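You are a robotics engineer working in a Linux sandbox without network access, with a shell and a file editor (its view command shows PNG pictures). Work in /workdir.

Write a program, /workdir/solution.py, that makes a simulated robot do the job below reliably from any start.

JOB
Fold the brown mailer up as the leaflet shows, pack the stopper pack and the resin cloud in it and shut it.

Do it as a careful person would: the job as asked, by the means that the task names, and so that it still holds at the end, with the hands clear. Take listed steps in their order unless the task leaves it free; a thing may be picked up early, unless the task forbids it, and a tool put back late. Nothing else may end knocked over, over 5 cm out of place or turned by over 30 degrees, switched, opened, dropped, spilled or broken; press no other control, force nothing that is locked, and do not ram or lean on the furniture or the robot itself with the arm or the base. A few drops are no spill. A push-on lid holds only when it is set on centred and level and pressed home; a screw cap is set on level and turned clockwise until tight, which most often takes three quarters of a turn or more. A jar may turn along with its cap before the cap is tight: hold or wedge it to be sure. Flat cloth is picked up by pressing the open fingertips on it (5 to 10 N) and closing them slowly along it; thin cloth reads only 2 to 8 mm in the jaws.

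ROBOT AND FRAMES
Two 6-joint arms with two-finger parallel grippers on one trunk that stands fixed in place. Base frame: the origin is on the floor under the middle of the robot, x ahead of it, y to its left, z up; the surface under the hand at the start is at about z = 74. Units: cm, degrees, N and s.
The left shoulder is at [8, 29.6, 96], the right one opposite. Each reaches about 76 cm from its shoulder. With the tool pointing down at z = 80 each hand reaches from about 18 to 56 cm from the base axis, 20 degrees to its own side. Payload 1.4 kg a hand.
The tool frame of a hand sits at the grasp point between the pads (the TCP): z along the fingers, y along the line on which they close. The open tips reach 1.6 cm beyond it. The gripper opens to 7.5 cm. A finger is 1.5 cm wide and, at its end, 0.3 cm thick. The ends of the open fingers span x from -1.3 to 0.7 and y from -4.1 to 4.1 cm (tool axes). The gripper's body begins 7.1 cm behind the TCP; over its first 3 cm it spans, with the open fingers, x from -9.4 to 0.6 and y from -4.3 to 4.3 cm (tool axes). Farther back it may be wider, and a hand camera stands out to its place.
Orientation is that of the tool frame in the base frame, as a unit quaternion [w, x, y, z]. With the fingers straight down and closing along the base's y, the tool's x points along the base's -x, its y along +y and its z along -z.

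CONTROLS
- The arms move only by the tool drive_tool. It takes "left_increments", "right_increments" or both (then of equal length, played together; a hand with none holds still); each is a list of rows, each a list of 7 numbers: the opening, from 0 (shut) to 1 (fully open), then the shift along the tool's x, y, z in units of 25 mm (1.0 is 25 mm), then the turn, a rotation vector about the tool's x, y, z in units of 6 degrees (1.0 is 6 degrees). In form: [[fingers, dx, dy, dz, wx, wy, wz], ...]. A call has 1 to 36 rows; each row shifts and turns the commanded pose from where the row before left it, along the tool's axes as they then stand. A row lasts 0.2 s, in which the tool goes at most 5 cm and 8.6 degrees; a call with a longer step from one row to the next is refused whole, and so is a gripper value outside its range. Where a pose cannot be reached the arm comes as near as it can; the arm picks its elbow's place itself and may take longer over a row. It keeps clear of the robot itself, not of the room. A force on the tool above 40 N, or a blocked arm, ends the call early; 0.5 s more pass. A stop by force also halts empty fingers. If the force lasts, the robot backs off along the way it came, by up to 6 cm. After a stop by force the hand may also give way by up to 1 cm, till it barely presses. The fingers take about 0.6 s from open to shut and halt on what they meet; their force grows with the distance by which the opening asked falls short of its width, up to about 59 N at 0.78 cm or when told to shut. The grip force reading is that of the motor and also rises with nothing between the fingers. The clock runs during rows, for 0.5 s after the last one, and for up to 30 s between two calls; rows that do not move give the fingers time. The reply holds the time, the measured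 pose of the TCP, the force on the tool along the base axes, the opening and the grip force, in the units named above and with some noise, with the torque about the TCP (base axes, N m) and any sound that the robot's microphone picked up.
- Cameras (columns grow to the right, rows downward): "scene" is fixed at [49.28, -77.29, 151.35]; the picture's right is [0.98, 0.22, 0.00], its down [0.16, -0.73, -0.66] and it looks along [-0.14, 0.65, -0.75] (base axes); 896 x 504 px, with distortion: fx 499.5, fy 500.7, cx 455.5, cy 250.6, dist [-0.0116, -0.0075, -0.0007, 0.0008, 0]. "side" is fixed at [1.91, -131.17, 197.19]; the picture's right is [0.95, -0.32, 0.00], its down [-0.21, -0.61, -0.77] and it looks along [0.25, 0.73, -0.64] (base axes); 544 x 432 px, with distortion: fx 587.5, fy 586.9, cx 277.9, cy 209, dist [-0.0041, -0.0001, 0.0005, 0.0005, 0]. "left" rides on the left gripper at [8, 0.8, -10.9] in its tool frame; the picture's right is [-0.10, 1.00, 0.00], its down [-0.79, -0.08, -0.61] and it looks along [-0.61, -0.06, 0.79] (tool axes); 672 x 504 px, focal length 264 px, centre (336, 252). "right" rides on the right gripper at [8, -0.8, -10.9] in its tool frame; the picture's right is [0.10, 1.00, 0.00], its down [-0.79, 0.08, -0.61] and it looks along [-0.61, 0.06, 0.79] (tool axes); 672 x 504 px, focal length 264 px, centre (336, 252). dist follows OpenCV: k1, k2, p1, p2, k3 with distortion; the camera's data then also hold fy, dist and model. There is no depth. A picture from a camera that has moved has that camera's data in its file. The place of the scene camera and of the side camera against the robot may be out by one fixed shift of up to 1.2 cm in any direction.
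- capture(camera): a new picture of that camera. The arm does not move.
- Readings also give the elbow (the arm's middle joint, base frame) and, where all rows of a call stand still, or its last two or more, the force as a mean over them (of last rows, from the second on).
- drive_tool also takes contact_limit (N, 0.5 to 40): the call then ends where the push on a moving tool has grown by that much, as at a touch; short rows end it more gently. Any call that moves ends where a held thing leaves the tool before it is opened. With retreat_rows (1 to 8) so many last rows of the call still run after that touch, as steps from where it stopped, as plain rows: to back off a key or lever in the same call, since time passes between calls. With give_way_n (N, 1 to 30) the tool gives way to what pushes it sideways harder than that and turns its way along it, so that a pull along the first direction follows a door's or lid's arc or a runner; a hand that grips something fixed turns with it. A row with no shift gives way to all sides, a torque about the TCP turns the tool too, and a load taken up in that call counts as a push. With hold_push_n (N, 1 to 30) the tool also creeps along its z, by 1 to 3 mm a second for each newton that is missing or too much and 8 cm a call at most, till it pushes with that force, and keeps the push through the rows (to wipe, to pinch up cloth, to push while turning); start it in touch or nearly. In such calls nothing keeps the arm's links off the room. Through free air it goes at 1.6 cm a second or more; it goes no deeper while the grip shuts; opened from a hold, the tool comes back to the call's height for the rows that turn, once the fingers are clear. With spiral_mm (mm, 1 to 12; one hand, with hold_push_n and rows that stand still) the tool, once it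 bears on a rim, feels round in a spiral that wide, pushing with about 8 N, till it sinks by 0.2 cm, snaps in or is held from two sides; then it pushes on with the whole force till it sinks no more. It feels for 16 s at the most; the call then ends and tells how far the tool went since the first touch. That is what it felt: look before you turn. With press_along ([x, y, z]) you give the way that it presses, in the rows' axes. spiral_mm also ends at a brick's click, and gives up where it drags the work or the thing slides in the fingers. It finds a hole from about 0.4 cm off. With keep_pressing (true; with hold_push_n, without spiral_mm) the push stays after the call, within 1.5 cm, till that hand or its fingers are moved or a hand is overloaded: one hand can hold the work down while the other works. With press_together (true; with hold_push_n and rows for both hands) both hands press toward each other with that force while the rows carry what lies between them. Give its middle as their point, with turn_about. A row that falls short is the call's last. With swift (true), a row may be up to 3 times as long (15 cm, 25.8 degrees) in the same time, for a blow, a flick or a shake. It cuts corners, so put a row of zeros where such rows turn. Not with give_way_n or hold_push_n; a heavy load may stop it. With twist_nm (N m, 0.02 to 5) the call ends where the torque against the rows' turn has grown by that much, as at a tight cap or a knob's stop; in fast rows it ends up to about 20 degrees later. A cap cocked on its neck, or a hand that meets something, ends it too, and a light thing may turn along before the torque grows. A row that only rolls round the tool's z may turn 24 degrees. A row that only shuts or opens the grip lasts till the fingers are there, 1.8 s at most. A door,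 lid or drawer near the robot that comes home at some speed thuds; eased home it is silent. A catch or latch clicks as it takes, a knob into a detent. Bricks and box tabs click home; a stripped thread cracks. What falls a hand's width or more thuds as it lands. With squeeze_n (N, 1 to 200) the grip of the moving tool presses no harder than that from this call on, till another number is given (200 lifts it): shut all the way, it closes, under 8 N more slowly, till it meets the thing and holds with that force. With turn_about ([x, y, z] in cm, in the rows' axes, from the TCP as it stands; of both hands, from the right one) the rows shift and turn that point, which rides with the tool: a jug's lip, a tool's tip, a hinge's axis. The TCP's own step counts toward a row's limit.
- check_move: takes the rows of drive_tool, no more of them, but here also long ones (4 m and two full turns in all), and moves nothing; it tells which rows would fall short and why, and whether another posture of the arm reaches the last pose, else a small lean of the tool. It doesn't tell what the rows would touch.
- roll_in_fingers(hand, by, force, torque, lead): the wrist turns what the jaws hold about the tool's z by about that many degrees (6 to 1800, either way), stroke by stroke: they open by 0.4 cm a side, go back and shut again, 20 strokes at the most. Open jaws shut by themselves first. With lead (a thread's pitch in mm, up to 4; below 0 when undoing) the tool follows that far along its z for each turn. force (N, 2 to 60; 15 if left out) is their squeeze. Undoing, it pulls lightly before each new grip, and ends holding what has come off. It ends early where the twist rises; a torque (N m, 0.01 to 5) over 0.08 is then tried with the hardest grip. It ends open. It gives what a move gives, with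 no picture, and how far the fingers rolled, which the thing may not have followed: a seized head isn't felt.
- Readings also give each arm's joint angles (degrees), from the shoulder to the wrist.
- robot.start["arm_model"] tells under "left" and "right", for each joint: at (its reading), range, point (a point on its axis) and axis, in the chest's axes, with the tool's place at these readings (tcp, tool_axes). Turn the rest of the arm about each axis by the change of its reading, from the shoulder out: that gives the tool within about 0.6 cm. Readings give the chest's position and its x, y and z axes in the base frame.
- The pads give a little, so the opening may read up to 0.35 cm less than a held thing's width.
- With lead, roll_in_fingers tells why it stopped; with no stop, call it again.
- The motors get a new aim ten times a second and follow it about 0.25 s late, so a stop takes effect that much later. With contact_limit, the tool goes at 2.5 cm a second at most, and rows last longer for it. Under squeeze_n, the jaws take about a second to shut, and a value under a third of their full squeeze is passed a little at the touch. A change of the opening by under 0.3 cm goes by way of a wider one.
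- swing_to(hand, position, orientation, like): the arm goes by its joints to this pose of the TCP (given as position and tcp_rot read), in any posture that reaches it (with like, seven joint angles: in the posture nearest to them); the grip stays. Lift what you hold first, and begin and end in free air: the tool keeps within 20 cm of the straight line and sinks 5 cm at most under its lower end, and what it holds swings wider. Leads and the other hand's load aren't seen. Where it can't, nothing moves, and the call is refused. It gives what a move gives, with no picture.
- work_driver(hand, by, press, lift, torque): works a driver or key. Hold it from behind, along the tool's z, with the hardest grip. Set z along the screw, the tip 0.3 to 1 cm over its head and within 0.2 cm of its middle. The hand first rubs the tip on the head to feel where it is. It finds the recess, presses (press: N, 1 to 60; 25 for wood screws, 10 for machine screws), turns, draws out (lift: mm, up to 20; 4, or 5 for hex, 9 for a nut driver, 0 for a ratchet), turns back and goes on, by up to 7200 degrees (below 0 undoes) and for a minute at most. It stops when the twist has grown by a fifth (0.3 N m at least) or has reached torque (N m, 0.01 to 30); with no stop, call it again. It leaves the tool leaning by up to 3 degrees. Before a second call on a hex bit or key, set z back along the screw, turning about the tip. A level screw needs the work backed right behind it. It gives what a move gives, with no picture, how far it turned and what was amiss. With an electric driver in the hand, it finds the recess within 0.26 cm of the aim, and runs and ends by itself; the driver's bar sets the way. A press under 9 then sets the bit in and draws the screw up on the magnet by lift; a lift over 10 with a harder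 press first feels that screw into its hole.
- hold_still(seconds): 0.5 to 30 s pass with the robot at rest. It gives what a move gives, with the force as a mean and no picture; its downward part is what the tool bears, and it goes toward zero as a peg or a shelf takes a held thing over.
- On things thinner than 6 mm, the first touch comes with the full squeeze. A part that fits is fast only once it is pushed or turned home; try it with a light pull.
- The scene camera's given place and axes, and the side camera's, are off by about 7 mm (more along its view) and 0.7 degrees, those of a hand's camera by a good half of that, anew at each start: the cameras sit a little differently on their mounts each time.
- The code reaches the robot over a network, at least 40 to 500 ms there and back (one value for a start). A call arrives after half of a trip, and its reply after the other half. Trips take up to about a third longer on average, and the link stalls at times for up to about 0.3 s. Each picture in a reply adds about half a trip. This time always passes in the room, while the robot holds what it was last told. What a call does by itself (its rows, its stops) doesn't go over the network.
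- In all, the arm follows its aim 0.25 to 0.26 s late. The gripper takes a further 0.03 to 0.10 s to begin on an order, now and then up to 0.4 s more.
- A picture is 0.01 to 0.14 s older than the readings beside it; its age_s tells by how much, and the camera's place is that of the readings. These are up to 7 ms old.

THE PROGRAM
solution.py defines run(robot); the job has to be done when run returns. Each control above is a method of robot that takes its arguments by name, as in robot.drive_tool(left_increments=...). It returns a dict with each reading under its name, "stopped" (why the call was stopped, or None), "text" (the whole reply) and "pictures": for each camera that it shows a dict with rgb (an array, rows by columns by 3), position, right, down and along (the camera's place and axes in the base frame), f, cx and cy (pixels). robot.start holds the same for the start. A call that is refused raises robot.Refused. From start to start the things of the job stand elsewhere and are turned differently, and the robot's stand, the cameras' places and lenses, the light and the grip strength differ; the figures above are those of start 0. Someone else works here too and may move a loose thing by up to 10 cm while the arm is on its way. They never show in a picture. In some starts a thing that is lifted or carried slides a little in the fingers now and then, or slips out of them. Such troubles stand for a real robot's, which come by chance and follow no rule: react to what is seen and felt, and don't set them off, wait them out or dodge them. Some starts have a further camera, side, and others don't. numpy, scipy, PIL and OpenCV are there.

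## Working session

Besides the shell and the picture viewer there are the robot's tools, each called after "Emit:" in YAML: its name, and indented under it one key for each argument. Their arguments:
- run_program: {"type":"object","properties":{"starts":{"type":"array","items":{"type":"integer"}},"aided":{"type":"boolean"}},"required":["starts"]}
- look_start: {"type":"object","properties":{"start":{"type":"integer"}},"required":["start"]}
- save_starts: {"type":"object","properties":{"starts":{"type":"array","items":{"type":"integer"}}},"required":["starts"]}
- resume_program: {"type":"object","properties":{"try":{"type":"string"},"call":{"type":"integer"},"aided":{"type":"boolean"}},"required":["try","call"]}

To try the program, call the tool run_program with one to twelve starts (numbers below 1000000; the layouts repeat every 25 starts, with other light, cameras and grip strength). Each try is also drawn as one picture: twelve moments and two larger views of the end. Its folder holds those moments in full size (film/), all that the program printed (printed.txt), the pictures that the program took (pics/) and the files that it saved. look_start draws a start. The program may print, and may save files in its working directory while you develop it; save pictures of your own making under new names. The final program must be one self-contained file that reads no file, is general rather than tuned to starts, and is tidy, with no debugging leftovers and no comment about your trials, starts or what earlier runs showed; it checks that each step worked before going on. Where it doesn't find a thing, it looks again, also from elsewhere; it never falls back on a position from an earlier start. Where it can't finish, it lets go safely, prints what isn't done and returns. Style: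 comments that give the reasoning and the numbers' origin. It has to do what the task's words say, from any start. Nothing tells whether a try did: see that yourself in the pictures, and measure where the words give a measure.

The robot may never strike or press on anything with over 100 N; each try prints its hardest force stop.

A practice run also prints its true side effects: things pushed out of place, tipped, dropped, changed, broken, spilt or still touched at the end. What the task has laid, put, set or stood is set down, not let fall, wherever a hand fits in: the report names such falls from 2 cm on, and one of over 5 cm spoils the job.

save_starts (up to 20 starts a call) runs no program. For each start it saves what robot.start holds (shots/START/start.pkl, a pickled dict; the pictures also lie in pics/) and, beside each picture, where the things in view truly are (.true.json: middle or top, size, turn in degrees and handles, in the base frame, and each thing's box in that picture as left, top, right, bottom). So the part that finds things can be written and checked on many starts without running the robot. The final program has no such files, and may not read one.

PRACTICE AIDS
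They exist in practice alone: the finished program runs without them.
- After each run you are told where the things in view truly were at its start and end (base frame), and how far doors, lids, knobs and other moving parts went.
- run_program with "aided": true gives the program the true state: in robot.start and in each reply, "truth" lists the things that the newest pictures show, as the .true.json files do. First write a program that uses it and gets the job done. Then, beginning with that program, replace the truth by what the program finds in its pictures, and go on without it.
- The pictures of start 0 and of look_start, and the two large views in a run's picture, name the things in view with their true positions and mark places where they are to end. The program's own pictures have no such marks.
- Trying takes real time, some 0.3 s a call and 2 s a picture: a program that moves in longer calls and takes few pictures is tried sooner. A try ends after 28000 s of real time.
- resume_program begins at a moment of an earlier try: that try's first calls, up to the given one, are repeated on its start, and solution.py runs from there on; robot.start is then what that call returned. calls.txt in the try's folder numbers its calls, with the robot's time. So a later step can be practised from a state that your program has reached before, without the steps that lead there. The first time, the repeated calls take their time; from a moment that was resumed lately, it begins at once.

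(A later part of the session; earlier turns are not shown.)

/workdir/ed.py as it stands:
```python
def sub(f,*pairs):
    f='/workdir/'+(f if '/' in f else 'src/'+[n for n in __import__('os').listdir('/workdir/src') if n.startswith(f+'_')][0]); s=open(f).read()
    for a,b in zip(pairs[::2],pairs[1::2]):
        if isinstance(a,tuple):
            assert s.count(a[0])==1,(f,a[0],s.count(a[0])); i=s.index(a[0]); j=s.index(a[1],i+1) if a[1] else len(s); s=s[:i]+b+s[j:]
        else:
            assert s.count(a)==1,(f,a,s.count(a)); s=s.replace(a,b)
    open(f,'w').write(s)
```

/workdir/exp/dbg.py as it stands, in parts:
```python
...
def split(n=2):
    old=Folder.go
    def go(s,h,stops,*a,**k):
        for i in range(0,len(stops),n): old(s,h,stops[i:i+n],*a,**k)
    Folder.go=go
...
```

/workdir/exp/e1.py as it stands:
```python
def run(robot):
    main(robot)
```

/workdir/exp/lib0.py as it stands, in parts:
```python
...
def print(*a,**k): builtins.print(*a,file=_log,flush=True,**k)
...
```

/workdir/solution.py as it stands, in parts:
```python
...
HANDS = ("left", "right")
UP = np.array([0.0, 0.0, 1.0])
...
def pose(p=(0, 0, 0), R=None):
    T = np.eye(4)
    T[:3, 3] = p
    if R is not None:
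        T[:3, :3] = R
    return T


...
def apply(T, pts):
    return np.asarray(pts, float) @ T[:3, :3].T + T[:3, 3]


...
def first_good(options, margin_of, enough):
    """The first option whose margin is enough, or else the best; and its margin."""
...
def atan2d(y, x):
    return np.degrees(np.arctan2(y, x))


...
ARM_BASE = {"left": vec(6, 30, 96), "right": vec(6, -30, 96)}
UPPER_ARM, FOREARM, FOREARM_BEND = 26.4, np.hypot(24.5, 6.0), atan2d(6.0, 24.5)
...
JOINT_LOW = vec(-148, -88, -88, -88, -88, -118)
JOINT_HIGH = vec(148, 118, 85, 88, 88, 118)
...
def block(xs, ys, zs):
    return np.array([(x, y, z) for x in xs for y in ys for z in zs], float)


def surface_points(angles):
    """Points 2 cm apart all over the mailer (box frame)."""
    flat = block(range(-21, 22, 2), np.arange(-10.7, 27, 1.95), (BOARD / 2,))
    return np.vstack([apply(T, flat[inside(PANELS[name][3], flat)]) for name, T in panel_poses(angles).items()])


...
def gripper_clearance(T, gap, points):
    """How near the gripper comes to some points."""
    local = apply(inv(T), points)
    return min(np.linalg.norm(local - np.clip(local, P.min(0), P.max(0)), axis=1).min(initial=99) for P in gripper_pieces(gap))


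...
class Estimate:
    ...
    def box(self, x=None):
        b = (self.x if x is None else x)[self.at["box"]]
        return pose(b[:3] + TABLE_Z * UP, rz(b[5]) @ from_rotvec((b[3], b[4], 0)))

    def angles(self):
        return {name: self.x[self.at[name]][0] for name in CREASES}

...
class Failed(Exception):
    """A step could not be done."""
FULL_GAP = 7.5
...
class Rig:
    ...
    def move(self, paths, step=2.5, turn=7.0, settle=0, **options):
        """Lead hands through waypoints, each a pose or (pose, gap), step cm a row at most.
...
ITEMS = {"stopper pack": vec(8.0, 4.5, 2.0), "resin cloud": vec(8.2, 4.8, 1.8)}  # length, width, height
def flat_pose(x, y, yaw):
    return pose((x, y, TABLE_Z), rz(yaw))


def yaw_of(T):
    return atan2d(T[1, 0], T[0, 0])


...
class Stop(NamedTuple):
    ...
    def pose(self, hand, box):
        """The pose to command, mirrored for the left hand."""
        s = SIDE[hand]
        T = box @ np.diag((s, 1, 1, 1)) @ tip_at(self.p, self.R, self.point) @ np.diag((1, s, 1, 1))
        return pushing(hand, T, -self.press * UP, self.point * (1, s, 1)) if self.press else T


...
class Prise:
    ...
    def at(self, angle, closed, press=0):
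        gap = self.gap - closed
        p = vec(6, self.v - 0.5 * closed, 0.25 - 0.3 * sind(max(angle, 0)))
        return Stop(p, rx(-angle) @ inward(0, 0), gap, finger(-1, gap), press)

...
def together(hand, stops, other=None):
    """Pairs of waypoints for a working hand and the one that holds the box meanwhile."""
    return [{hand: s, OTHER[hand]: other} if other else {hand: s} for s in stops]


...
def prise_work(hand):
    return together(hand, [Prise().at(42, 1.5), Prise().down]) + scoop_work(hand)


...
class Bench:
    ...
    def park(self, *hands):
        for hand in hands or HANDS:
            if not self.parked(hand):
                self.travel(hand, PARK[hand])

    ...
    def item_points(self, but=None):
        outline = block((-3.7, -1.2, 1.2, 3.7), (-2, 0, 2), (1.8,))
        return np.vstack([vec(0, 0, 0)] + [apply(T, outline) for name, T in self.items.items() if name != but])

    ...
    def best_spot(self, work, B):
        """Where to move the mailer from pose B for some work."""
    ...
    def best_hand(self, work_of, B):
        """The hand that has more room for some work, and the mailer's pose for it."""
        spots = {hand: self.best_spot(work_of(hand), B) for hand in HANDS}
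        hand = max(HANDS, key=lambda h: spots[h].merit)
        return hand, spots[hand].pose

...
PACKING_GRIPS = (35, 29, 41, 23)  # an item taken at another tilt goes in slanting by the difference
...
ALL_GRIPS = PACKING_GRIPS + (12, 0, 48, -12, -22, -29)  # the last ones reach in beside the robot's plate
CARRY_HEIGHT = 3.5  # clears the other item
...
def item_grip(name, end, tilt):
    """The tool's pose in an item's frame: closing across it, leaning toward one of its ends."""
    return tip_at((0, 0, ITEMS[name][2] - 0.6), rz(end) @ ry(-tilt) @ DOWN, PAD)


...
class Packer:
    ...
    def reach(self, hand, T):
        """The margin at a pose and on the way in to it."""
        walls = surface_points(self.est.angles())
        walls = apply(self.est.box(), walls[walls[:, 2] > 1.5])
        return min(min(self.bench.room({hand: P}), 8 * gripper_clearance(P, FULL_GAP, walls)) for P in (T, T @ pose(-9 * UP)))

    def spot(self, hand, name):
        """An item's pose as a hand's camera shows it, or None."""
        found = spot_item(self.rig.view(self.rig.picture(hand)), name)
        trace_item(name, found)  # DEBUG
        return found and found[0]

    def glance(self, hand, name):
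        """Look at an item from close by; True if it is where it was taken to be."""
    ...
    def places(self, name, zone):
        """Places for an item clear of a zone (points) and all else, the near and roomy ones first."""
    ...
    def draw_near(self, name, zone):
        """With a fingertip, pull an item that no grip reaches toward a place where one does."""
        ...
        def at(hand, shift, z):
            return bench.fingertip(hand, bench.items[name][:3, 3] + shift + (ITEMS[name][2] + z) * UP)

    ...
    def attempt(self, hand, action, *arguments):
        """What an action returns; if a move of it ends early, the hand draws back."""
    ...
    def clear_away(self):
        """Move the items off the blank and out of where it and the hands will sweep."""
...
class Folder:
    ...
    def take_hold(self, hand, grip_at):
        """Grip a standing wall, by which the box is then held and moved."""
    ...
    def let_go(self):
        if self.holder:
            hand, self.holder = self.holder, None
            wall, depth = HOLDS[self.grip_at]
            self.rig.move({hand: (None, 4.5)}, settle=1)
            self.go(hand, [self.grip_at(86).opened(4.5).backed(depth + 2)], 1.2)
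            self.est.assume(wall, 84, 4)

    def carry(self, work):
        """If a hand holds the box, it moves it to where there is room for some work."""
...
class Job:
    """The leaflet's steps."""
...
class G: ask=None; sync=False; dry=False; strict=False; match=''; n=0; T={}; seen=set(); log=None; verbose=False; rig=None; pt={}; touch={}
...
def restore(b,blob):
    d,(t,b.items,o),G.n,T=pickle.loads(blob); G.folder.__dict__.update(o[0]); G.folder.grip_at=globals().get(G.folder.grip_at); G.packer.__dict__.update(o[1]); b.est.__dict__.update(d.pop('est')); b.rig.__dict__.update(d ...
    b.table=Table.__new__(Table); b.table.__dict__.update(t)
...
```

View /workdir/v/a.jpg

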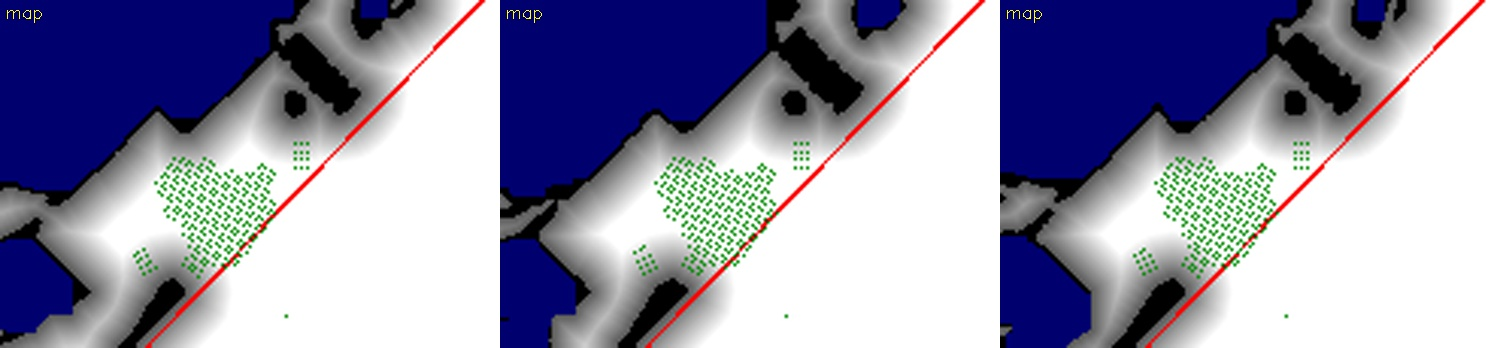

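```bash
cd /workdir && cat > /tmp/e.py <<'E'
from ed import sub
sub('a','''    room = min((q - JOINT_LOW).min(), (JOINT_HIGH - q).min(), 6.0 * (UPPER_ARM + FOREARM - d))
''','''    # An arm within 0.7 cm of full stretch jerks as it bends again; a cm of reach counts as 6 degrees.
    room = min((q - JOINT_LOW).min(), (JOINT_HIGH - q).min(), 6.0 * (UPPER_ARM + FOREARM - 0.7 - d))
''','''FOREARM_BEND - 80 + margin''','''FOREARM_BEND - 70 + margin''')
sub('i','''block((-3.7, -1.2, 1.2, 3.7), (-2, 0, 2), (1.8,))''','''block(np.linspace(-3.8, 3.8, 7), np.linspace(-2.1, 2.1, 5), (1.8,))''')
sub('k',('''        if not self.holder and self.room''','''        self.let_go()'''),'''        work = together(hand, [grip_at(), grip_at(self.est.angles()[wall]), approach])
        margin = min(map(self.room, work[:2]))
        if not self.holder and margin < 4 and relay:
            # The box is first brought within reach by whichever grip has room.
            grips = [(h, grip) for grip in (front_grip, front_bend) for h in HANDS]
            helper, room = first_good(grips, lambda g: self.room({g[0]: g[1](self.est.angles()["front"])}), 8)
            log("hand over", hand, round(margin), helper, round(room))  # DEBUG
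            if room > margin + 4:
                self.take_hold(*helper, relay=False)
        self.carry(work)
''','''    def take_hold(self, hand, grip_at):''','''    def take_hold(self, hand, grip_at, relay=True):''')
sub('j',('''    def reach(self''','''    def spot('''),'''    def reach(self, hand, name, T):
        """The margin at a pose for handling an item, and on the way in to it."""
        walls = surface_points(self.est.angles())
        things = np.vstack([apply(self.est.box(), walls[walls[:, 2] > 1.5]), self.bench.item_points(name)])
        return min(min(self.bench.room({hand: P}), 8 * gripper_clearance(P, FULL_GAP, things)) for P in (T, T @ pose(-9 * UP)))

''',
'''self.reach(h, at(h, 0, 0))''','''self.reach(h, name, at(h, 0, 0))''',
('''    def set_aside''','''    def attempt'''),'''    def put_down_at(self, name, zone):
        """The best of an item's places that a hand can bring it to: that hand, its grip, the item's pose."""
        grips = [self.best_grip(name, ALL_GRIPS, hands=[hand]) for hand in HANDS]
        grips = [grip[1:] for grip in sorted(grips, reverse=True) if grip[0] >= 5]
        for p in self.places(name, zone):
            for (hand, end, tilt), turn in product(grips, (0, -35, 35, -70, 70)):
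                T = flat_pose(*p[:2], atan2d(*(p - ARM_BASE[hand])[1::-1]) - end + turn)
                if all(self.reach(hand, name, T @ item_grip(name, end, t)) > 10 for t in (tilt, PACKING_GRIPS[1])):
                    log("grip to", hand, p[:2], np.linalg.norm((zone - p)[:, :2], axis=1).min().round(1))  # DEBUG
                    return hand, item_grip(name, end, tilt), T
        raise Failed(f"there is no room for the {name}")

    def set_aside(self, name, zone):
        """Put an item clear of a zone (points), where it can later be taken for packing."""
        bench = self.bench
        for _ in range(7):
            log("grip", name, [round(self.best_grip(name, ALL_GRIPS, hands=[h])[0]) for h in HANDS])  # DEBUG
            if self.best_grip(name, ALL_GRIPS)[0] < 5:
                self.draw_near(name, zone)
                continue
            hand, grip, goal = self.put_down_at(name, zone)
            if self.attempt(hand, self.transfer, name, grip, [pose(CARRY_HEIGHT * UP) @ goal, goal]):
                self.rig.move({hand: (goal @ grip @ pose(-10 * UP), FULL_GAP)})
                self.glance(hand, name)
                if np.linalg.norm(bench.items[name][:3, 3] - goal[:3, 3]) < 3:
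                    return bench.park(hand)
        raise Failed(f"the {name} could not be moved")

    def best_grip(self, name, tilts, item=None, hands=HANDS):
        """Margin, hand, end and tilt of the grip with most room; earlier tilts win when there is enough."""
        item = self.bench.items[name] if item is None else item
        grips = product(sorted(hands, key=lambda h: np.linalg.norm(item[:3, 3] - ARM_BASE[h])), tilts, (0, 180))
        grips = [(hand, end, tilt) for hand, tilt, end in grips]
        grip, margin = first_good(grips, lambda g: self.reach(g[0], name, item @ item_grip(name, *g[1:])), 14)
        return margin, *grip

''',
'''        for name in ITEMS:
            in_the_way''','''        for name in sorted(ITEMS, key=lambda item: self.best_grip(item, PACKING_GRIPS)[0]):  # the awkward one first
            in_the_way''',
'''            if margin < 6:
                margin, hand, end, tilt = self.best_grip(name, SLANTING''','''            if margin < 4:
                margin, hand, end, tilt = self.best_grip(name, SLANTING''',
'''            if margin < 5:
                self.set_aside(name, apply''','''            if margin < 4:
                self.set_aside(name, apply''')
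sub('a','from typing import','from itertools import product\nfrom typing import')
E
python3 -c "exec(open('/tmp/e.py').read())"; ./mk exp/e1.py; cat > exp/plan.py <<'E'
# offline: what clear_away would do from a survey checkpoint
import sys,time,os
os.chdir('/tmp'); src=open('/workdir/solution.py').read(); exec(src)
def log(*a):
    if a[0]!='spot': print('  ',*a)
class R:
    start={h+k:v for h in HANDS for k,v in (('_position',[25,28 if h=='left' else -28,97]),('_tcp_rot',[0,0,1,0]),('_finger_gap',7.5))}
for d in sys.argv[1:]:
    j=Job(R); b=j.bench; G.rig,G.folder,G.packer=b.rig,j.folder,j.packer; restore(b,open(f'/workdir/runs/{d}/ck_survey.pkl','rb').read()); P=j.packer
    print(d,{n:(*T[:2,3].round().tolist(),round(yaw_of(T))) for n,T in b.items.items()}); t=time.time()
    b.park=b.travel=b.rig.move=b.drag=lambda *a,**k:None
    P.glance=lambda h,n:True
    def tr(h,n,g,w): b.items[n]=w[-1]; return True
    P.transfer=tr
    try: P.clear_away()
    except Failed as e: print('FAILED',e)
    h,s=b.best_hand(prise_work,b.est.box()); print('   prise',h,round(b.best_spot(prise_work(h),b.est.box()).margin),'pack',[round(P.best_grip(n,PACKING_GRIPS)[0]) for n in ITEMS],round(time.time()-t),'s')
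E
for s in 145 128 119 124; do python3 exp/plan.py 089_start$s > /tmp/o$s 2>&1 & done; wait; cat /tmp/o145 /tmp/o128 /tmp/o119 /tmp/o124
```

```text
089_start145 {'stopper pack': (53.0, -5.0, 179), 'resin cloud': (18.0, 47.0, 29)}
   grip resin cloud [2, -93]
   grip resin cloud [16, -124]
   grip to left [24. 58.] 20.7
   grip stopper pack [18, 54]
   grip to left [38. 50.] 9.5
   prise left 17 pack [19, 15] 52 s
089_start128 {'stopper pack': (54.0, 8.0, 43), 'resin cloud': (14.0, 50.0, 90)}
   grip resin cloud [-2, -71]
   grip resin cloud [15, -108]
   grip to left [24. 58.] 15.1
   grip stopper pack [16, 16]
   grip to left [36. 60.] 7.7
   prise left 12 pack [19, 17] 58 s
089_start119 {'stopper pack': (65.0, 16.0, 109), 'resin cloud': (18.0, 54.0, 20)}
   grip stopper pack [1, -107]
   grip stopper pack [15, -78]
   grip to left [30. 60.] 8.7
   prise left 9 pack [32, 9] 49 s
089_start124 {'stopper pack': (48.0, 4.0, 42), 'resin cloud': (15.0, 56.0, 51)}
   grip resin cloud [17, -123]
   grip to left [22. 60.] 14.0
   grip stopper pack [26, 57]
   grip to left [38. 60.] 8.2
   prise left 8 pack [25, 18] 41 s
```

```bash
cd /workdir && cat > ev <<'E'
#!/usr/bin/env python3
# ev N : mishaps per start
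import sys,glob,re
for d in sorted(glob.glob(f'runs/{int(sys.argv[1]):03d}_*')):
    o=[];fold=''
    for l in open(d+'/log.txt'):
        l=l.strip()
        if l.startswith('== fold'):
            fold=l.split()[2]
            if l[-1]!='0': o.append(fold+'#'+l[-1])
        elif l.startswith('CHECKPOINT'): fold='after-'+l.split()[1]
        elif l.startswith(('failed:','FAILED')): o.append(f'[{fold}:'+re.sub(r'failed: |a move ended early: |the ','',l)[:28]+']')
        elif 'relocate' in l: o.append(fold+':reloc')
        elif l.startswith(('hand over','lookout')): o.append(l[:9])
    print(d.split('start')[1],' '.join(o)[:int(sys.argv[2]) if len(sys.argv)>2 else 300])
E
chmod +x ev; ./ev 88 220; ./ev 89 260
```

```text
101 [outerL:tab did not click home] outerL#1
102 [outerR:tab did not click home] outerR#1
103 front:reloc
105 [outerL:tab did not click home] outerL#1 [outerR:tab did not click home] outerR#1
106 front#1
107 
110 
119 front:reloc front:reloc front:reloc back:reloc after-pack:reloc after-pack:reloc after-pack:reloc [after-pack:FAILED wings jaws missed car] [after-pack:FAILED wings jaws missed car]
120 [outerR:tab did not click home] outerR#1
124 [:FAILED survey resin cloud wa] [:FAILED survey resin cloud wa]
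69 :reloc front:reloc front:reloc front:reloc back:reloc back#1 [outerR:tab did not click home] outerR#1
70 [front:out of reach] front#1 [front:out of reach] front#2 [front:out of reach] front#3 [front:out of reach] [front:FAILED front crease 'front' ] [front:out of reach] front#1 [front:out of reach] front#2 [front:out of rea
119 front:reloc front:reloc front:reloc front#1 hand over [outerL:tab did not click home] outerL#1 [outerR:tab did not click home] outerR#1 hand over
124 lookout l front:reloc
128 [after-survey:stopped in row 4 (left hand)] [after-survey:stopped in row 4 (left hand)] [after-survey:stopped in row 4 (left hand)] [after-survey:FAILED clear resin cloud cou] front:reloc hand over
144 front:reloc front:reloc hand over back_earR#1 after-earsL:reloc [outerL:tab did not click home] outerL#1 [outerL:tab did not click home] outerL#2 [outerL:tab did not click home] outerL#3 [outerL:tab did not click home] [outerL:FAILED sideL crease 'outerL'] [ou
145 [back:out of reach] back#1 [back:out of reach] back#2 [back:out of reach] back#3 [back:out of reach] [back:FAILED back crease 'back' do] [back:out of reach] back#1 [back:out of reach] back#2 [back:out of reach] back#3 [back:out of reach] [back:FAILED back crea
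149 lookout l front:reloc
153 front:reloc front#1 hand over [outerR:tab did not click home] outerR#1
169 front:reloc front:reloc hand over [outerL:tab did not click home] outerL#1 hand over
170 hand over
174 lookout l front:reloc front#1 [outerL:tab did not click home] outerL#1 [outerR:tab did not click home] outerR#1
178 [after-survey:stopped in row 4 (left hand)] [after-survey:stopped in row 4 (left hand)] [after-survey:FAILED clear resin cloud cou] front:reloc hand over
70 hand over
```

Emit:
run_program:
  starts: [144,145,203,219,224,200,204,208,209,211,212,213]
  aided: true

```text
start 144: the program ran to its end; ended at 1091 s after 424 calls; force stops 0; side effects: none; picture: runs/090_start144/film.png
truly, at the start (base frame, cm): brown mailer middle [42.9, 29.2, 74.2], turned -4.0 degrees; stopper pack middle [65.5, 14.4, 75.0], turned 109.0 degrees; brown mailer inside top [42.9, 29.6, 74.3], turned -4.0 degrees; resin cloud middle [19.7, 52.7, 74.9], turned -164.0 degrees; brown mailer left inner wall middle [24.1, 30.7, 74.2], turned to -0.0 degrees (shut 90.0, open 0.0); brown mailer left wall top middle [27.5, 30.4, 74.2], turned to -0.0 degrees (shut 90.0, open 0.0); brown mailer left outer wall middle [30.9, 30.1, 74.2], turned to -0.0 degrees (shut 90.0, open 0.0); brown mailer left front ear middle [31.6, 21.9, 74.2], turned to -0.0 degrees (shut 90.0, open 0.0); brown mailer left back ear middle [32.8, 38.2, 74.2], turned to -0.0 degrees (shut 90.0, open 0.0); brown mailer left lid wing middle [34.2, 46.4, 74.2], turned to -0.0 degrees (shut 90.0, open 0.0); brown mailer front wall middle [42.3, 21.0, 74.2], turned to -0.0 degrees (shut 90.0, open 0.0); brown mailer back wall middle [43.5, 37.5, 74.2], turned to -0.1 degrees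 (shut 90.0, open 0.0); brown mailer lid middle [44.1, 45.6, 74.2], turned to 0.0 degrees (shut 90.0, open 0.0); brown mailer right front ear middle [53.0, 20.3, 74.2], turned to -0.0 degrees (shut 90.0, open 0.0); brown mailer right outer wall middle [54.9, 28.3, 74.2], turned to -0.0 degrees (shut 90.0, open 0.0); brown mailer right back ear middle [54.2, 36.6, 74.2], turned to -0.0 degrees (shut 90.0, open 0.0)
truly, at the end (base frame, cm): brown mailer middle [54.7, 14.1, 74.1], turned -56.0 degrees; stopper pack middle [53.2, 17.3, 75.3], turned -144.0 degrees; brown mailer inside top [55.0, 14.3, 74.3], turned -56.0 degrees; resin cloud middle [56.7, 11.9, 75.2], turned -142.0 degrees; brown mailer left wall top middle [50.0, 21.1, 80.5], turned to 79.9 degrees (shut 90.0, open 0.0); brown mailer left front ear middle [47.6, 19.5, 77.2], turned to 89.5 degrees (shut 90.0, open 0.0); brown mailer left outer wall middle [49.8, 21.4, 77.3], turned to 89.6 degrees (shut 90.0, open 0.0); brown mailer left inner wall middle [50.2, 20.8, 77.5], turned to 99.4 degrees (shut 90.0, open 0.0); brown mailer left lid wing middle [50.7, 20.4, 77.9], turned to 95.8 degrees (shut 90.0, open 0.0); brown mailer left back ear middle [52.3, 22.7, 77.1], turned to 89.5 degrees (shut 90.0, open 0.0); brown mailer front wall middle [50.4, 11.2, 77.3], turned to 89.1 degrees (shut 90.0, open 0.0); brown mailer tuck flap middle [50.6, 11.3, 77.2], turned to 88.2 degrees (shut 90.0, open 0.0); brown mailer lid middle [54.7, 14.1, 80.2], turned to 91.4 degrees (shut 90.0, open 0.0); brown mailer back wall middle [58.9, 16.9, 77.3], turned to 91.2 degrees (shut 90.0, open 0.0); brown mailer right wall top middle [59.4, 7.0, 80.5], turned to 80.3 degrees (shut 90.0, open 0.0); brown mailer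 right front ear middle [57.0, 5.3, 77.2], turned to 89.5 degrees (shut 90.0, open 0.0)
truly, parts that move: brown mailer left inner wall turns from 90 (shut) to 0 (open) degrees: -0 at the start, -0 to 108.4 on the way, 99.4 at the end; brown mailer left wall top turns from 90 (shut) to 0 (open) degrees: -0 at the start, -0.2 to 92.1 on the way, 79.9 at the end; brown mailer left outer wall turns from 90 (shut) to 0 (open) degrees: -0 at the start, -0.2 to 90.4 on the way, 89.6 at the end; brown mailer left front ear turns from 90 (shut) to 0 (open) degrees: -0 at the start, -6.7 to 165.8 on the way, 89.5 at the end; brown mailer left back ear turns from 90 (shut) to 0 (open) degrees: -0 at the start, -17.2 to 156.5 on the way, 89.5 at the end; brown mailer left lid wing turns from 90 (shut) to 0 (open) degrees: -0 at the start, -0 to 172 on the way, 95.8 at the end; brown mailer front wall turns from 90 (shut) to 0 (open) degrees: -0 at the start, -0 to 139.6 on the way, 89.1 at the end; brown mailer back wall turns from 90 (shut) to 0 (open) degrees: -0.1 at the start, -0.5 to 141.7 on the way, 91.2 at the end

start 145: the program ran to its end; ended at 1023 s after 379 calls; force stops 0; side effects: none; picture: runs/090_start145/film.png
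truly, at the start (base frame, cm): brown mailer middle [32.9, 18.0, 74.1], turned -38.0 degrees; stopper pack middle [53.7, -5.9, 75.0], turned 179.0 degrees; brown mailer inside top [33.1, 18.3, 74.3], turned -38.0 degrees; resin cloud middle [19.7, 46.2, 74.9], turned -151.0 degrees; brown mailer left wall top middle [20.7, 27.6, 74.1], turned to -0.0 degrees (shut 90.0, open 0.0); brown mailer left back ear middle [29.5, 31.1, 74.1], turned to 0.0 degrees (shut 90.0, open 0.0); brown mailer left outer wall middle [23.5, 25.5, 74.1], turned to -0.0 degrees (shut 90.0, open 0.0); brown mailer left inner wall middle [18.1, 29.7, 74.1], turned to -0.0 degrees (shut 90.0, open 0.0); brown mailer left lid wing middle [35.2, 37.1, 74.1], turned to 0.0 degrees (shut 90.0, open 0.0); brown mailer left front ear middle [19.4, 18.3, 74.1], turned to -0.0 degrees (shut 90.0, open 0.0); brown mailer back wall middle [38.1, 24.6, 74.1], turned to -0.0 degrees (shut 90.0, open 0.0); brown mailer lid middle [43.1, 30.9, 74.1], turned to -0.0 degrees (shut 90.0, open 0.0); brown mailer front wall middle [27.8, 11.5, 74.1], turned to -0.0 degrees (shut 90.0, open 0.0); brown mailer tuck flap middle [47.9, 37.0, 74.1], turned to -0.0 degrees (shut 90.0, open 0.0); brown mailer right back ear middle [46.4, 17.8, 74.1], turned to 0.0 degrees (shut 90.0, open 0.0); brown mailer right outer wall middle [42.3, 10.6, 74.1], turned to -0.0 degrees (shut 90.0, open 0.0)
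truly, at the end (base frame, cm): brown mailer middle [50.0, 5.8, 74.1], turned -70.0 degrees; stopper pack middle [49.2, 9.4, 75.3], turned -160.0 degrees; brown mailer inside top [50.4, 5.9, 74.3], turned -70.0 degrees; resin cloud middle [51.6, 3.3, 75.2], turned -159.0 degrees; brown mailer left wall top middle [47.1, 13.8, 80.5], turned to 80.8 degrees (shut 90.0, open 0.0); brown mailer left front ear middle [44.4, 12.8, 77.2], turned to 89.5 degrees (shut 90.0, open 0.0); brown mailer left outer wall middle [47.0, 14.1, 77.3], turned to 89.6 degrees (shut 90.0, open 0.0); brown mailer left inner wall middle [47.3, 13.5, 77.5], turned to 98.5 degrees (shut 90.0, open 0.0); brown mailer left lid wing middle [47.6, 13.1, 77.9], turned to 90.1 degrees (shut 90.0, open 0.0); brown mailer left back ear middle [49.8, 14.8, 77.1], turned to 89.5 degrees (shut 90.0, open 0.0); brown mailer front wall middle [45.1, 4.1, 77.3], turned to 89.1 degrees (shut 90.0, open 0.0); brown mailer tuck flap middle [45.4, 4.2, 77.2], turned to 88.0 degrees (shut 90.0, open 0.0); brown mailer lid middle [50.0, 5.8, 80.2], turned to 91.6 degrees (shut 90.0, open 0.0); brown mailer back wall middle [54.8, 7.5, 77.3], turned to 91.1 degrees (shut 90.0, open 0.0); brown mailer right front ear middle [50.1, -3.2, 77.2], turned to 89.5 degrees (shut 90.0, open 0.0); brown mailer right wall top middle [52.9, -2.2, 80.5], turned to 80.3 degrees (shut 90.0, open 0.0)
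truly, parts that move: brown mailer left wall top turns from 90 (shut) to 0 (open) degrees: -0 at the start, -0.1 to 97.7 on the way, 80.8 at the end; brown mailer left back ear turns from 90 (shut) to 0 (open) degrees: 0 at the start, -16.6 to 159.9 on the way, 89.5 at the end; brown mailer left outer wall turns from 90 (shut) to 0 (open) degrees: -0 at the start, -0 to 90.5 on the way, 89.6 at the end; brown mailer left inner wall turns from 90 (shut) to 0 (open) degrees: -0 at the start, -0 to 110.4 on the way, 98.5 at the end; brown mailer left lid wing turns from 90 (shut) to 0 (open) degrees: 0 at the start, -8 to 172 on the way, 90.1 at the end; brown mailer left front ear turns from 90 (shut) to 0 (open) degrees: -0 at the start, -12.2 to 163.6 on the way, 89.5 at the end; brown mailer back wall turns from 90 (shut) to 0 (open) degrees: -0 at the start, -0.1 to 137.5 on the way, 91.1 at the end; brown mailer lid turns from 90 (shut) to 0 (open) degrees: -0 at the start, -2 to 91.6 on the way, 91.6 at the end

start 203: the program ran to its end; ended at 1140 s after 448 calls; force stops 1, the hardest at 40 N; side effects: none; picture: runs/090_start203/film.png
truly, at the start (base frame, cm): brown mailer middle [41.8, 30.9, 74.1], turned -25.0 degrees; stopper pack middle [54.5, 6.9, 75.0], turned 42.0 degrees; brown mailer inside top [41.9, 31.3, 74.3], turned -25.0 degrees; resin cloud middle [15.2, 49.8, 74.9], turned -90.0 degrees; brown mailer left inner wall middle [24.7, 39.1, 74.1], turned to -0.0 degrees (shut 90.0, open 0.0); brown mailer left lid wing middle [39.8, 50.1, 74.1], turned to 0.0 degrees (shut 90.0, open 0.0); brown mailer left back ear middle [35.5, 42.9, 74.1], turned to 0.0 degrees (shut 90.0, open 0.0); brown mailer left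 wall top middle [27.8, 37.6, 74.1], turned to -0.0 degrees (shut 90.0, open 0.0); brown mailer left outer wall middle [30.9, 36.1, 74.1], turned to -0.0 degrees (shut 90.0, open 0.0); brown mailer lid middle [48.8, 45.8, 74.1], turned to -0.0 degrees (shut 90.0, open 0.0); brown mailer tuck flap middle [52.2, 52.8, 74.1], turned to -0.0 degrees (shut 90.0, open 0.0); brown mailer left front ear middle [28.5, 28.2, 74.1], turned to -0.0 degrees (shut 90.0, open 0.0); brown mailer back wall middle [45.3, 38.4, 74.1], turned to -0.0 degrees (shut 90.0, open 0.0)
truly, at the end (base frame, cm): brown mailer middle [51.2, 9.8, 74.1], turned -65.0 degrees; stopper pack middle [50.7, 13.1, 75.3], turned 24.0 degrees; brown mailer inside top [51.6, 10.0, 74.3], turned -65.0 degrees; resin cloud middle [53.0, 7.4, 75.2], turned -153.0 degrees; brown mailer left wall top middle [47.6, 17.5, 80.5], turned to 80.0 degrees (shut 90.0, open 0.0); brown mailer left front ear middle [45.0, 16.3, 77.2], turned to 89.5 degrees (shut 90.0, open 0.0); brown mailer left outer wall middle [47.5, 17.8, 77.3], turned to 89.6 degrees (shut 90.0, open 0.0); brown mailer left inner wall middle [47.8, 17.2, 77.5], turned to 99.2 degrees (shut 90.0, open 0.0); brown mailer left lid wing middle [48.1, 16.8, 77.9], turned to 90.5 degrees (shut 90.0, open 0.0); brown mailer left back ear middle [50.2, 18.7, 77.1], turned to 89.5 degrees (shut 90.0, open 0.0); brown mailer front wall middle [46.5, 7.6, 77.3], turned to 89.1 degrees (shut 90.0, open 0.0); brown mailer tuck flap middle [46.8, 7.7, 77.2], turned to 88.1 degrees (shut 90.0, open 0.0); brown mailer lid middle [51.3, 9.8, 80.2], turned to 91.5 degrees (shut 90.0, open 0.0); brown mailer back wall middle [55.8, 12.0, 77.3], turned to 91.1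 degrees (shut 90.0, open 0.0); brown mailer right wall top middle [54.9, 2.1, 80.5], turned to 80.2 degrees (shut 90.0, open 0.0); brown mailer right front ear middle [52.2, 0.9, 77.2], turned to 89.5 degrees (shut 90.0, open 0.0)
truly, parts that move: brown mailer left inner wall turns from 90 (shut) to 0 (open) degrees: -0 at the start, -0 to 110.8 on the way, 99.2 at the end; brown mailer left lid wing turns from 90 (shut) to 0 (open) degrees: 0 at the start, -22.6 to 172 on the way, 90.5 at the end; brown mailer left back ear turns from 90 (shut) to 0 (open) degrees: 0 at the start, -17.2 to 163.8 on the way, 89.5 at the end; brown mailer left wall top turns from 90 (shut) to 0 (open) degrees: -0 at the start, -0.3 to 93.9 on the way, 80 at the end; brown mailer left outer wall turns from 90 (shut) to 0 (open) degrees: -0 at the start, -0 to 90.4 on the way, 89.6 at the end; brown mailer lid turns from 90 (shut) to 0 (open) degrees: -0 at the start, -1.1 to 91.6 on the way, 91.5 at the end; brown mailer tuck flap turns from 90 (shut) to 0 (open) degrees: -0 at the start, -0 to 123.7 on the way, 88.1 at the end; brown mailer left front ear turns from 90 (shut) to 0 (open) degrees: -0 at the start, -7.6 to 156.1 on the way, 89.5 at the end

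start 219: the program ran to its end; ended at 1309 s after 532 calls; force stops 0; side effects: none; picture: runs/090_start219/film.png
truly, at the start (base frame, cm): brown mailer middle [42.9, 29.2, 74.2], turned -4.0 degrees; stopper pack middle [65.5, 14.4, 75.0], turned 109.0 degrees; brown mailer inside top [42.9, 29.6, 74.3], turned -4.0 degrees; resin cloud middle [19.7, 52.7, 74.9], turned -164.0 degrees; brown mailer left back ear middle [32.8, 38.2, 74.2], turned to -0.0 degrees (shut 90.0, open 0.0); brown mailer left lid wing middle [34.2, 46.4, 74.2], turned to -0.0 degrees (shut 90.0, open 0.0); brown mailer left wall top middle [27.5, 30.4, 74.2], turned to -0.0 degrees (shut 90.0, open 0.0); brown mailer left outer wall middle [30.9, 30.1, 74.2], turned to -0.0 degrees (shut 90.0, open 0.0); brown mailer left inner wall middle [24.1, 30.7, 74.2], turned to -0.0 degrees (shut 90.0, open 0.0); brown mailer back wall middle [43.5, 37.5, 74.2], turned to -0.1 degrees (shut 90.0, open 0.0); brown mailer lid middle [44.1, 45.6, 74.2], turned to 0.0 degrees (shut 90.0, open 0.0); brown mailer tuck flap middle [44.7, 53.4, 74.2], turned to 0.0 degrees (shut 90.0, open 0.0); brown mailer left front ear middle [31.6, 21.9, 74.2], turned to -0.0 degrees (shut 90.0, open 0.0); brown mailer front wall middle [42.3, 21.0, 74.2], turned to -0.0 degrees (shut 90.0, open 0.0); brown mailer right lid wing middle [54.1, 44.9, 74.2], turned to -0.0 degrees (shut 90.0, open 0.0); brown mailer right back ear middle [54.2, 36.6, 74.2], turned to -0.0 degrees (shut 90.0, open 0.0)
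truly, at the end (base frame, cm): brown mailer middle [54.6, 13.7, 74.1], turned -57.0 degrees; stopper pack middle [53.0, 17.2, 75.3], turned -145.0 degrees; brown mailer inside top [55.0, 13.9, 74.3], turned -57.0 degrees; resin cloud middle [56.8, 11.5, 75.2], turned -148.0 degrees; brown mailer left wall top middle [49.9, 20.8, 80.5], turned to 80.6 degrees (shut 90.0, open 0.0); brown mailer left front ear middle [47.5, 19.1, 77.2], turned to 89.5 degrees (shut 90.0, open 0.0); brown mailer left outer wall middle [49.8, 21.0, 77.3], turned to 89.6 degrees (shut 90.0, open 0.0); brown mailer left inner wall middle [50.1, 20.5, 77.5], turned to 98.7 degrees (shut 90.0, open 0.0); brown mailer left lid wing middle [50.5, 20.2, 77.9], turned to 89.5 degrees (shut 90.0, open 0.0); brown mailer left back ear middle [52.3, 22.3, 77.1], turned to 89.5 degrees (shut 90.0, open 0.0); brown mailer front wall middle [50.3, 10.8, 77.3], turned to 89.1 degrees (shut 90.0, open 0.0); brown mailer tuck flap middle [50.6, 11.0, 77.2], turned to 88.1 degrees (shut 90.0, open 0.0); brown mailer lid middle [54.7, 13.7, 80.2], turned to 91.5 degrees (shut 90.0, open 0.0); brown mailer back wall middle [58.9, 16.5, 77.3], turned to 91.2 degrees (shut 90.0, open 0.0); brown mailer right wall top middle [59.3, 6.6, 80.5], turned to 80.2 degrees (shut 90.0, open 0.0); brown mailer right front ear middle [56.9, 4.9, 77.2], turned to 89.5 degrees (shut 90.0, open 0.0)
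truly, parts that move: brown mailer left back ear turns from 90 (shut) to 0 (open) degrees: -0 at the start, -18.4 to 164.7 on the way, 89.5 at the end; brown mailer left lid wing turns from 90 (shut) to 0 (open) degrees: -0 at the start, -29.1 to 172 on the way, 89.5 at the end; brown mailer left wall top turns from 90 (shut) to 0 (open) degrees: -0 at the start, -0.7 to 95.7 on the way, 80.6 at the end; brown mailer left outer wall turns from 90 (shut) to 0 (open) degrees: -0 at the start, -0.2 to 90.4 on the way, 89.6 at the end; brown mailer left inner wall turns from 90 (shut) to 0 (open) degrees: -0 at the start, -0 to 109.9 on the way, 98.7 at the end; brown mailer back wall turns from 90 (shut) to 0 (open) degrees: -0.1 at the start, -0.4 to 141.4 on the way, 91.2 at the end; brown mailer lid turns from 90 (shut) to 0 (open) degrees: 0 at the start, -1.5 to 91.5 on the way, 91.5 at the end; brown mailer tuck flap turns from 90 (shut) to 0 (open) degrees: 0 at the start, 0 to 122.5 on the way, 88.1 at the end

start 224: the program ran to its end; ended at 1105 s after 398 calls; force stops 0; side effects: none; picture: runs/090_start224/film.png
truly, at the start (base frame, cm): brown mailer middle [33.3, 36.8, 74.2], turned -135.0 degrees; stopper pack middle [47.8, 4.0, 75.0], turned -137.0 degrees; brown mailer inside top [33.6, 36.6, 74.3], turned -135.0 degrees; resin cloud middle [14.7, 56.0, 74.9], turned 50.0 degrees; brown mailer front wall middle [27.5, 42.7, 74.2], turned to -0.0 degrees (shut 90.0, open 0.0); brown mailer right front ear middle [19.9, 35.1, 74.2], turned to -0.0 degrees (shut 90.0, open 0.0); brown mailer left front ear middle [35.2, 50.2, 74.2], turned to -0.0 degrees (shut 90.0, open 0.0); brown mailer right outer wall middle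 [24.8, 28.4, 74.2], turned to 0.0 degrees (shut 90.0, open 0.0); brown mailer left outer wall middle [41.8, 45.3, 74.2], turned to 0.0 degrees (shut 90.0, open 0.0); brown mailer right wall top middle [22.3, 26.0, 74.2], turned to -0.0 degrees (shut 90.0, open 0.0); brown mailer left wall top middle [44.3, 47.7, 74.2], turned to -0.0 degrees (shut 90.0, open 0.0); brown mailer right inner wall middle [19.9, 23.6, 74.2], turned to -0.0 degrees (shut 90.0, open 0.0); brown mailer left inner wall middle [46.7, 50.1, 74.2], turned to -0.0 degrees (shut 90.0, open 0.0); brown mailer back wall middle [39.1, 30.9, 74.2], turned to -0.0 degrees (shut 90.0, open 0.0); brown mailer right back ear middle [31.4, 23.5, 74.2], turned to -0.0 degrees (shut 90.0, open 0.0); brown mailer left back ear middle [46.7, 38.6, 74.2], turned to -0.0 degrees (shut 90.0, open 0.0)
truly, at the end (base frame, cm): brown mailer middle [49.2, 6.8, 74.1], turned -70.0 degrees; stopper pack middle [48.8, 9.9, 75.3], turned -165.0 degrees; brown mailer inside top [49.6, 7.0, 74.3], turned -70.0 degrees; resin cloud middle [50.7, 3.5, 75.2], turned 19.0 degrees; brown mailer left wall top middle [46.3, 14.8, 80.5], turned to 79.9 degrees (shut 90.0, open 0.0); brown mailer left front ear middle [43.6, 13.8, 77.2], turned to 89.5 degrees (shut 90.0, open 0.0); brown mailer left outer wall middle [46.2, 15.1, 77.3], turned to 89.6 degrees (shut 90.0, open 0.0); brown mailer left inner wall middle [46.4, 14.5, 77.5], turned to 99.3 degrees (shut 90.0, open 0.0); brown mailer left lid wing middle [46.7, 14.1, 77.9], turned to 90.9 degrees (shut 90.0, open 0.0); brown mailer left back ear middle [49.0, 15.8, 77.1], turned to 89.5 degrees (shut 90.0, open 0.0); brown mailer front wall middle [44.4, 5.0, 77.3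], turned to 89.1 degrees (shut 90.0, open 0.0); brown mailer tuck flap middle [44.6, 5.2, 77.2], turned to 88.1 degrees (shut 90.0, open 0.0); brown mailer lid middle [49.3, 6.8, 80.2], turned to 91.5 degrees (shut 90.0, open 0.0); brown mailer right front ear middle [49.4, -2.2, 77.2], turned to 89.4 degrees (shut 90.0, open 0.0); brown mailer back wall middle [54.0, 8.6, 77.3], turned to 91.2 degrees (shut 90.0, open 0.0); brown mailer right wall top middle [52.2, -1.2, 80.5], turned to 82.0 degrees (shut 90.0, open 0.0)
truly, parts that move: brown mailer front wall turns from 90 (shut) to 0 (open) degrees: -0 at the start, -0 to 140.1 on the way, 89.1 at the end; brown mailer right front ear turns from 90 (shut) to 0 (open) degrees: -0 at the start, -7.5 to 157.3 on the way, 89.4 at the end; brown mailer left front ear turns from 90 (shut) to 0 (open) degrees: -0 at the start, -7.5 to 164.8 on the way, 89.5 at the end; brown mailer right outer wall turns from 90 (shut) to 0 (open) degrees: 0 at the start, -0.5 to 90.4 on the way, 89.6 at the end; brown mailer left outer wall turns from 90 (shut) to 0 (open) degrees: 0 at the start, -0.1 to 90.4 on the way, 89.6 at the end; brown mailer right wall top turns from 90 (shut) to 0 (open) degrees: -0 at the start, -0.1 to 99.3 on the way, 82 at the end; brown mailer left wall top turns from 90 (shut) to 0 (open) degrees: -0 at the start, -0.4 to 91.2 on the way, 79.9 at the end; brown mailer right inner wall turns from 90 (shut) to 0 (open) degrees: -0 at the start, -0.1 to 99.2 on the way, 97.3 at the end

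start 200: the program ran to its end; ended at 1094 s after 376 calls; force stops 0; side effects: none; picture: runs/090_start200/film.png
truly, at the start (base frame, cm): brown mailer middle [44.7, 9.5, 74.1], turned -96.0 degrees; stopper pack middle [35.6, -30.9, 75.0], turned 92.0 degrees; brown mailer inside top [45.1, 9.5, 74.3], turned -96.0 degrees; resin cloud middle [40.2, 46.5, 74.9], turned -17.0 degrees; brown mailer right front ear middle [35.5, -0.4, 74.1], turned to -0.0 degrees (shut 90.0, open 0.0); brown mailer left front ear middle [37.7, 21.0, 74.1], turned to -0.0 degrees (shut 90.0, open 0.0); brown mailer right wall top middle [43.2, -5.9, 74.1], turned to -0.0 degrees (shut 90.0, open 0.0); brown mailer right inner wall middle [42.9, -9.3, 74.1], turned to -0.0 degrees (shut 90.0, open 0.0); brown mailer right outer wall middle [43.5, -2.4, 74.1], turned to -0.0 degrees (shut 90.0, open 0.0); brown mailer front wall middle [36.5, 10.3, 74.1], turned to 0.0 degrees (shut 90.0, open 0.0); brown mailer left outer wall middle [45.9, 21.5, 74.1], turned to -0.0 degrees (shut 90.0, open 0.0); brown mailer left wall top middle [46.3, 24.9, 74.1], turned to -0.0 degrees (shut 90.0, open 0.0); brown mailer left inner wall middle [46.6, 28.3, 74.1], turned to -0.0 degrees (shut 90.0, open 0.0); brown mailer right back ear middle [51.8, -2.0, 74.1], turned to 0.0 degrees (shut 90.0, open 0.0); brown mailer left back ear middle [53.9, 19.4, 74.1], turned to 0.0 degrees (shut 90.0, open 0.0); brown mailer back wall middle [53.0, 8.7, 74.1], turned to -0.0 degrees (shut 90.0, open 0.0)
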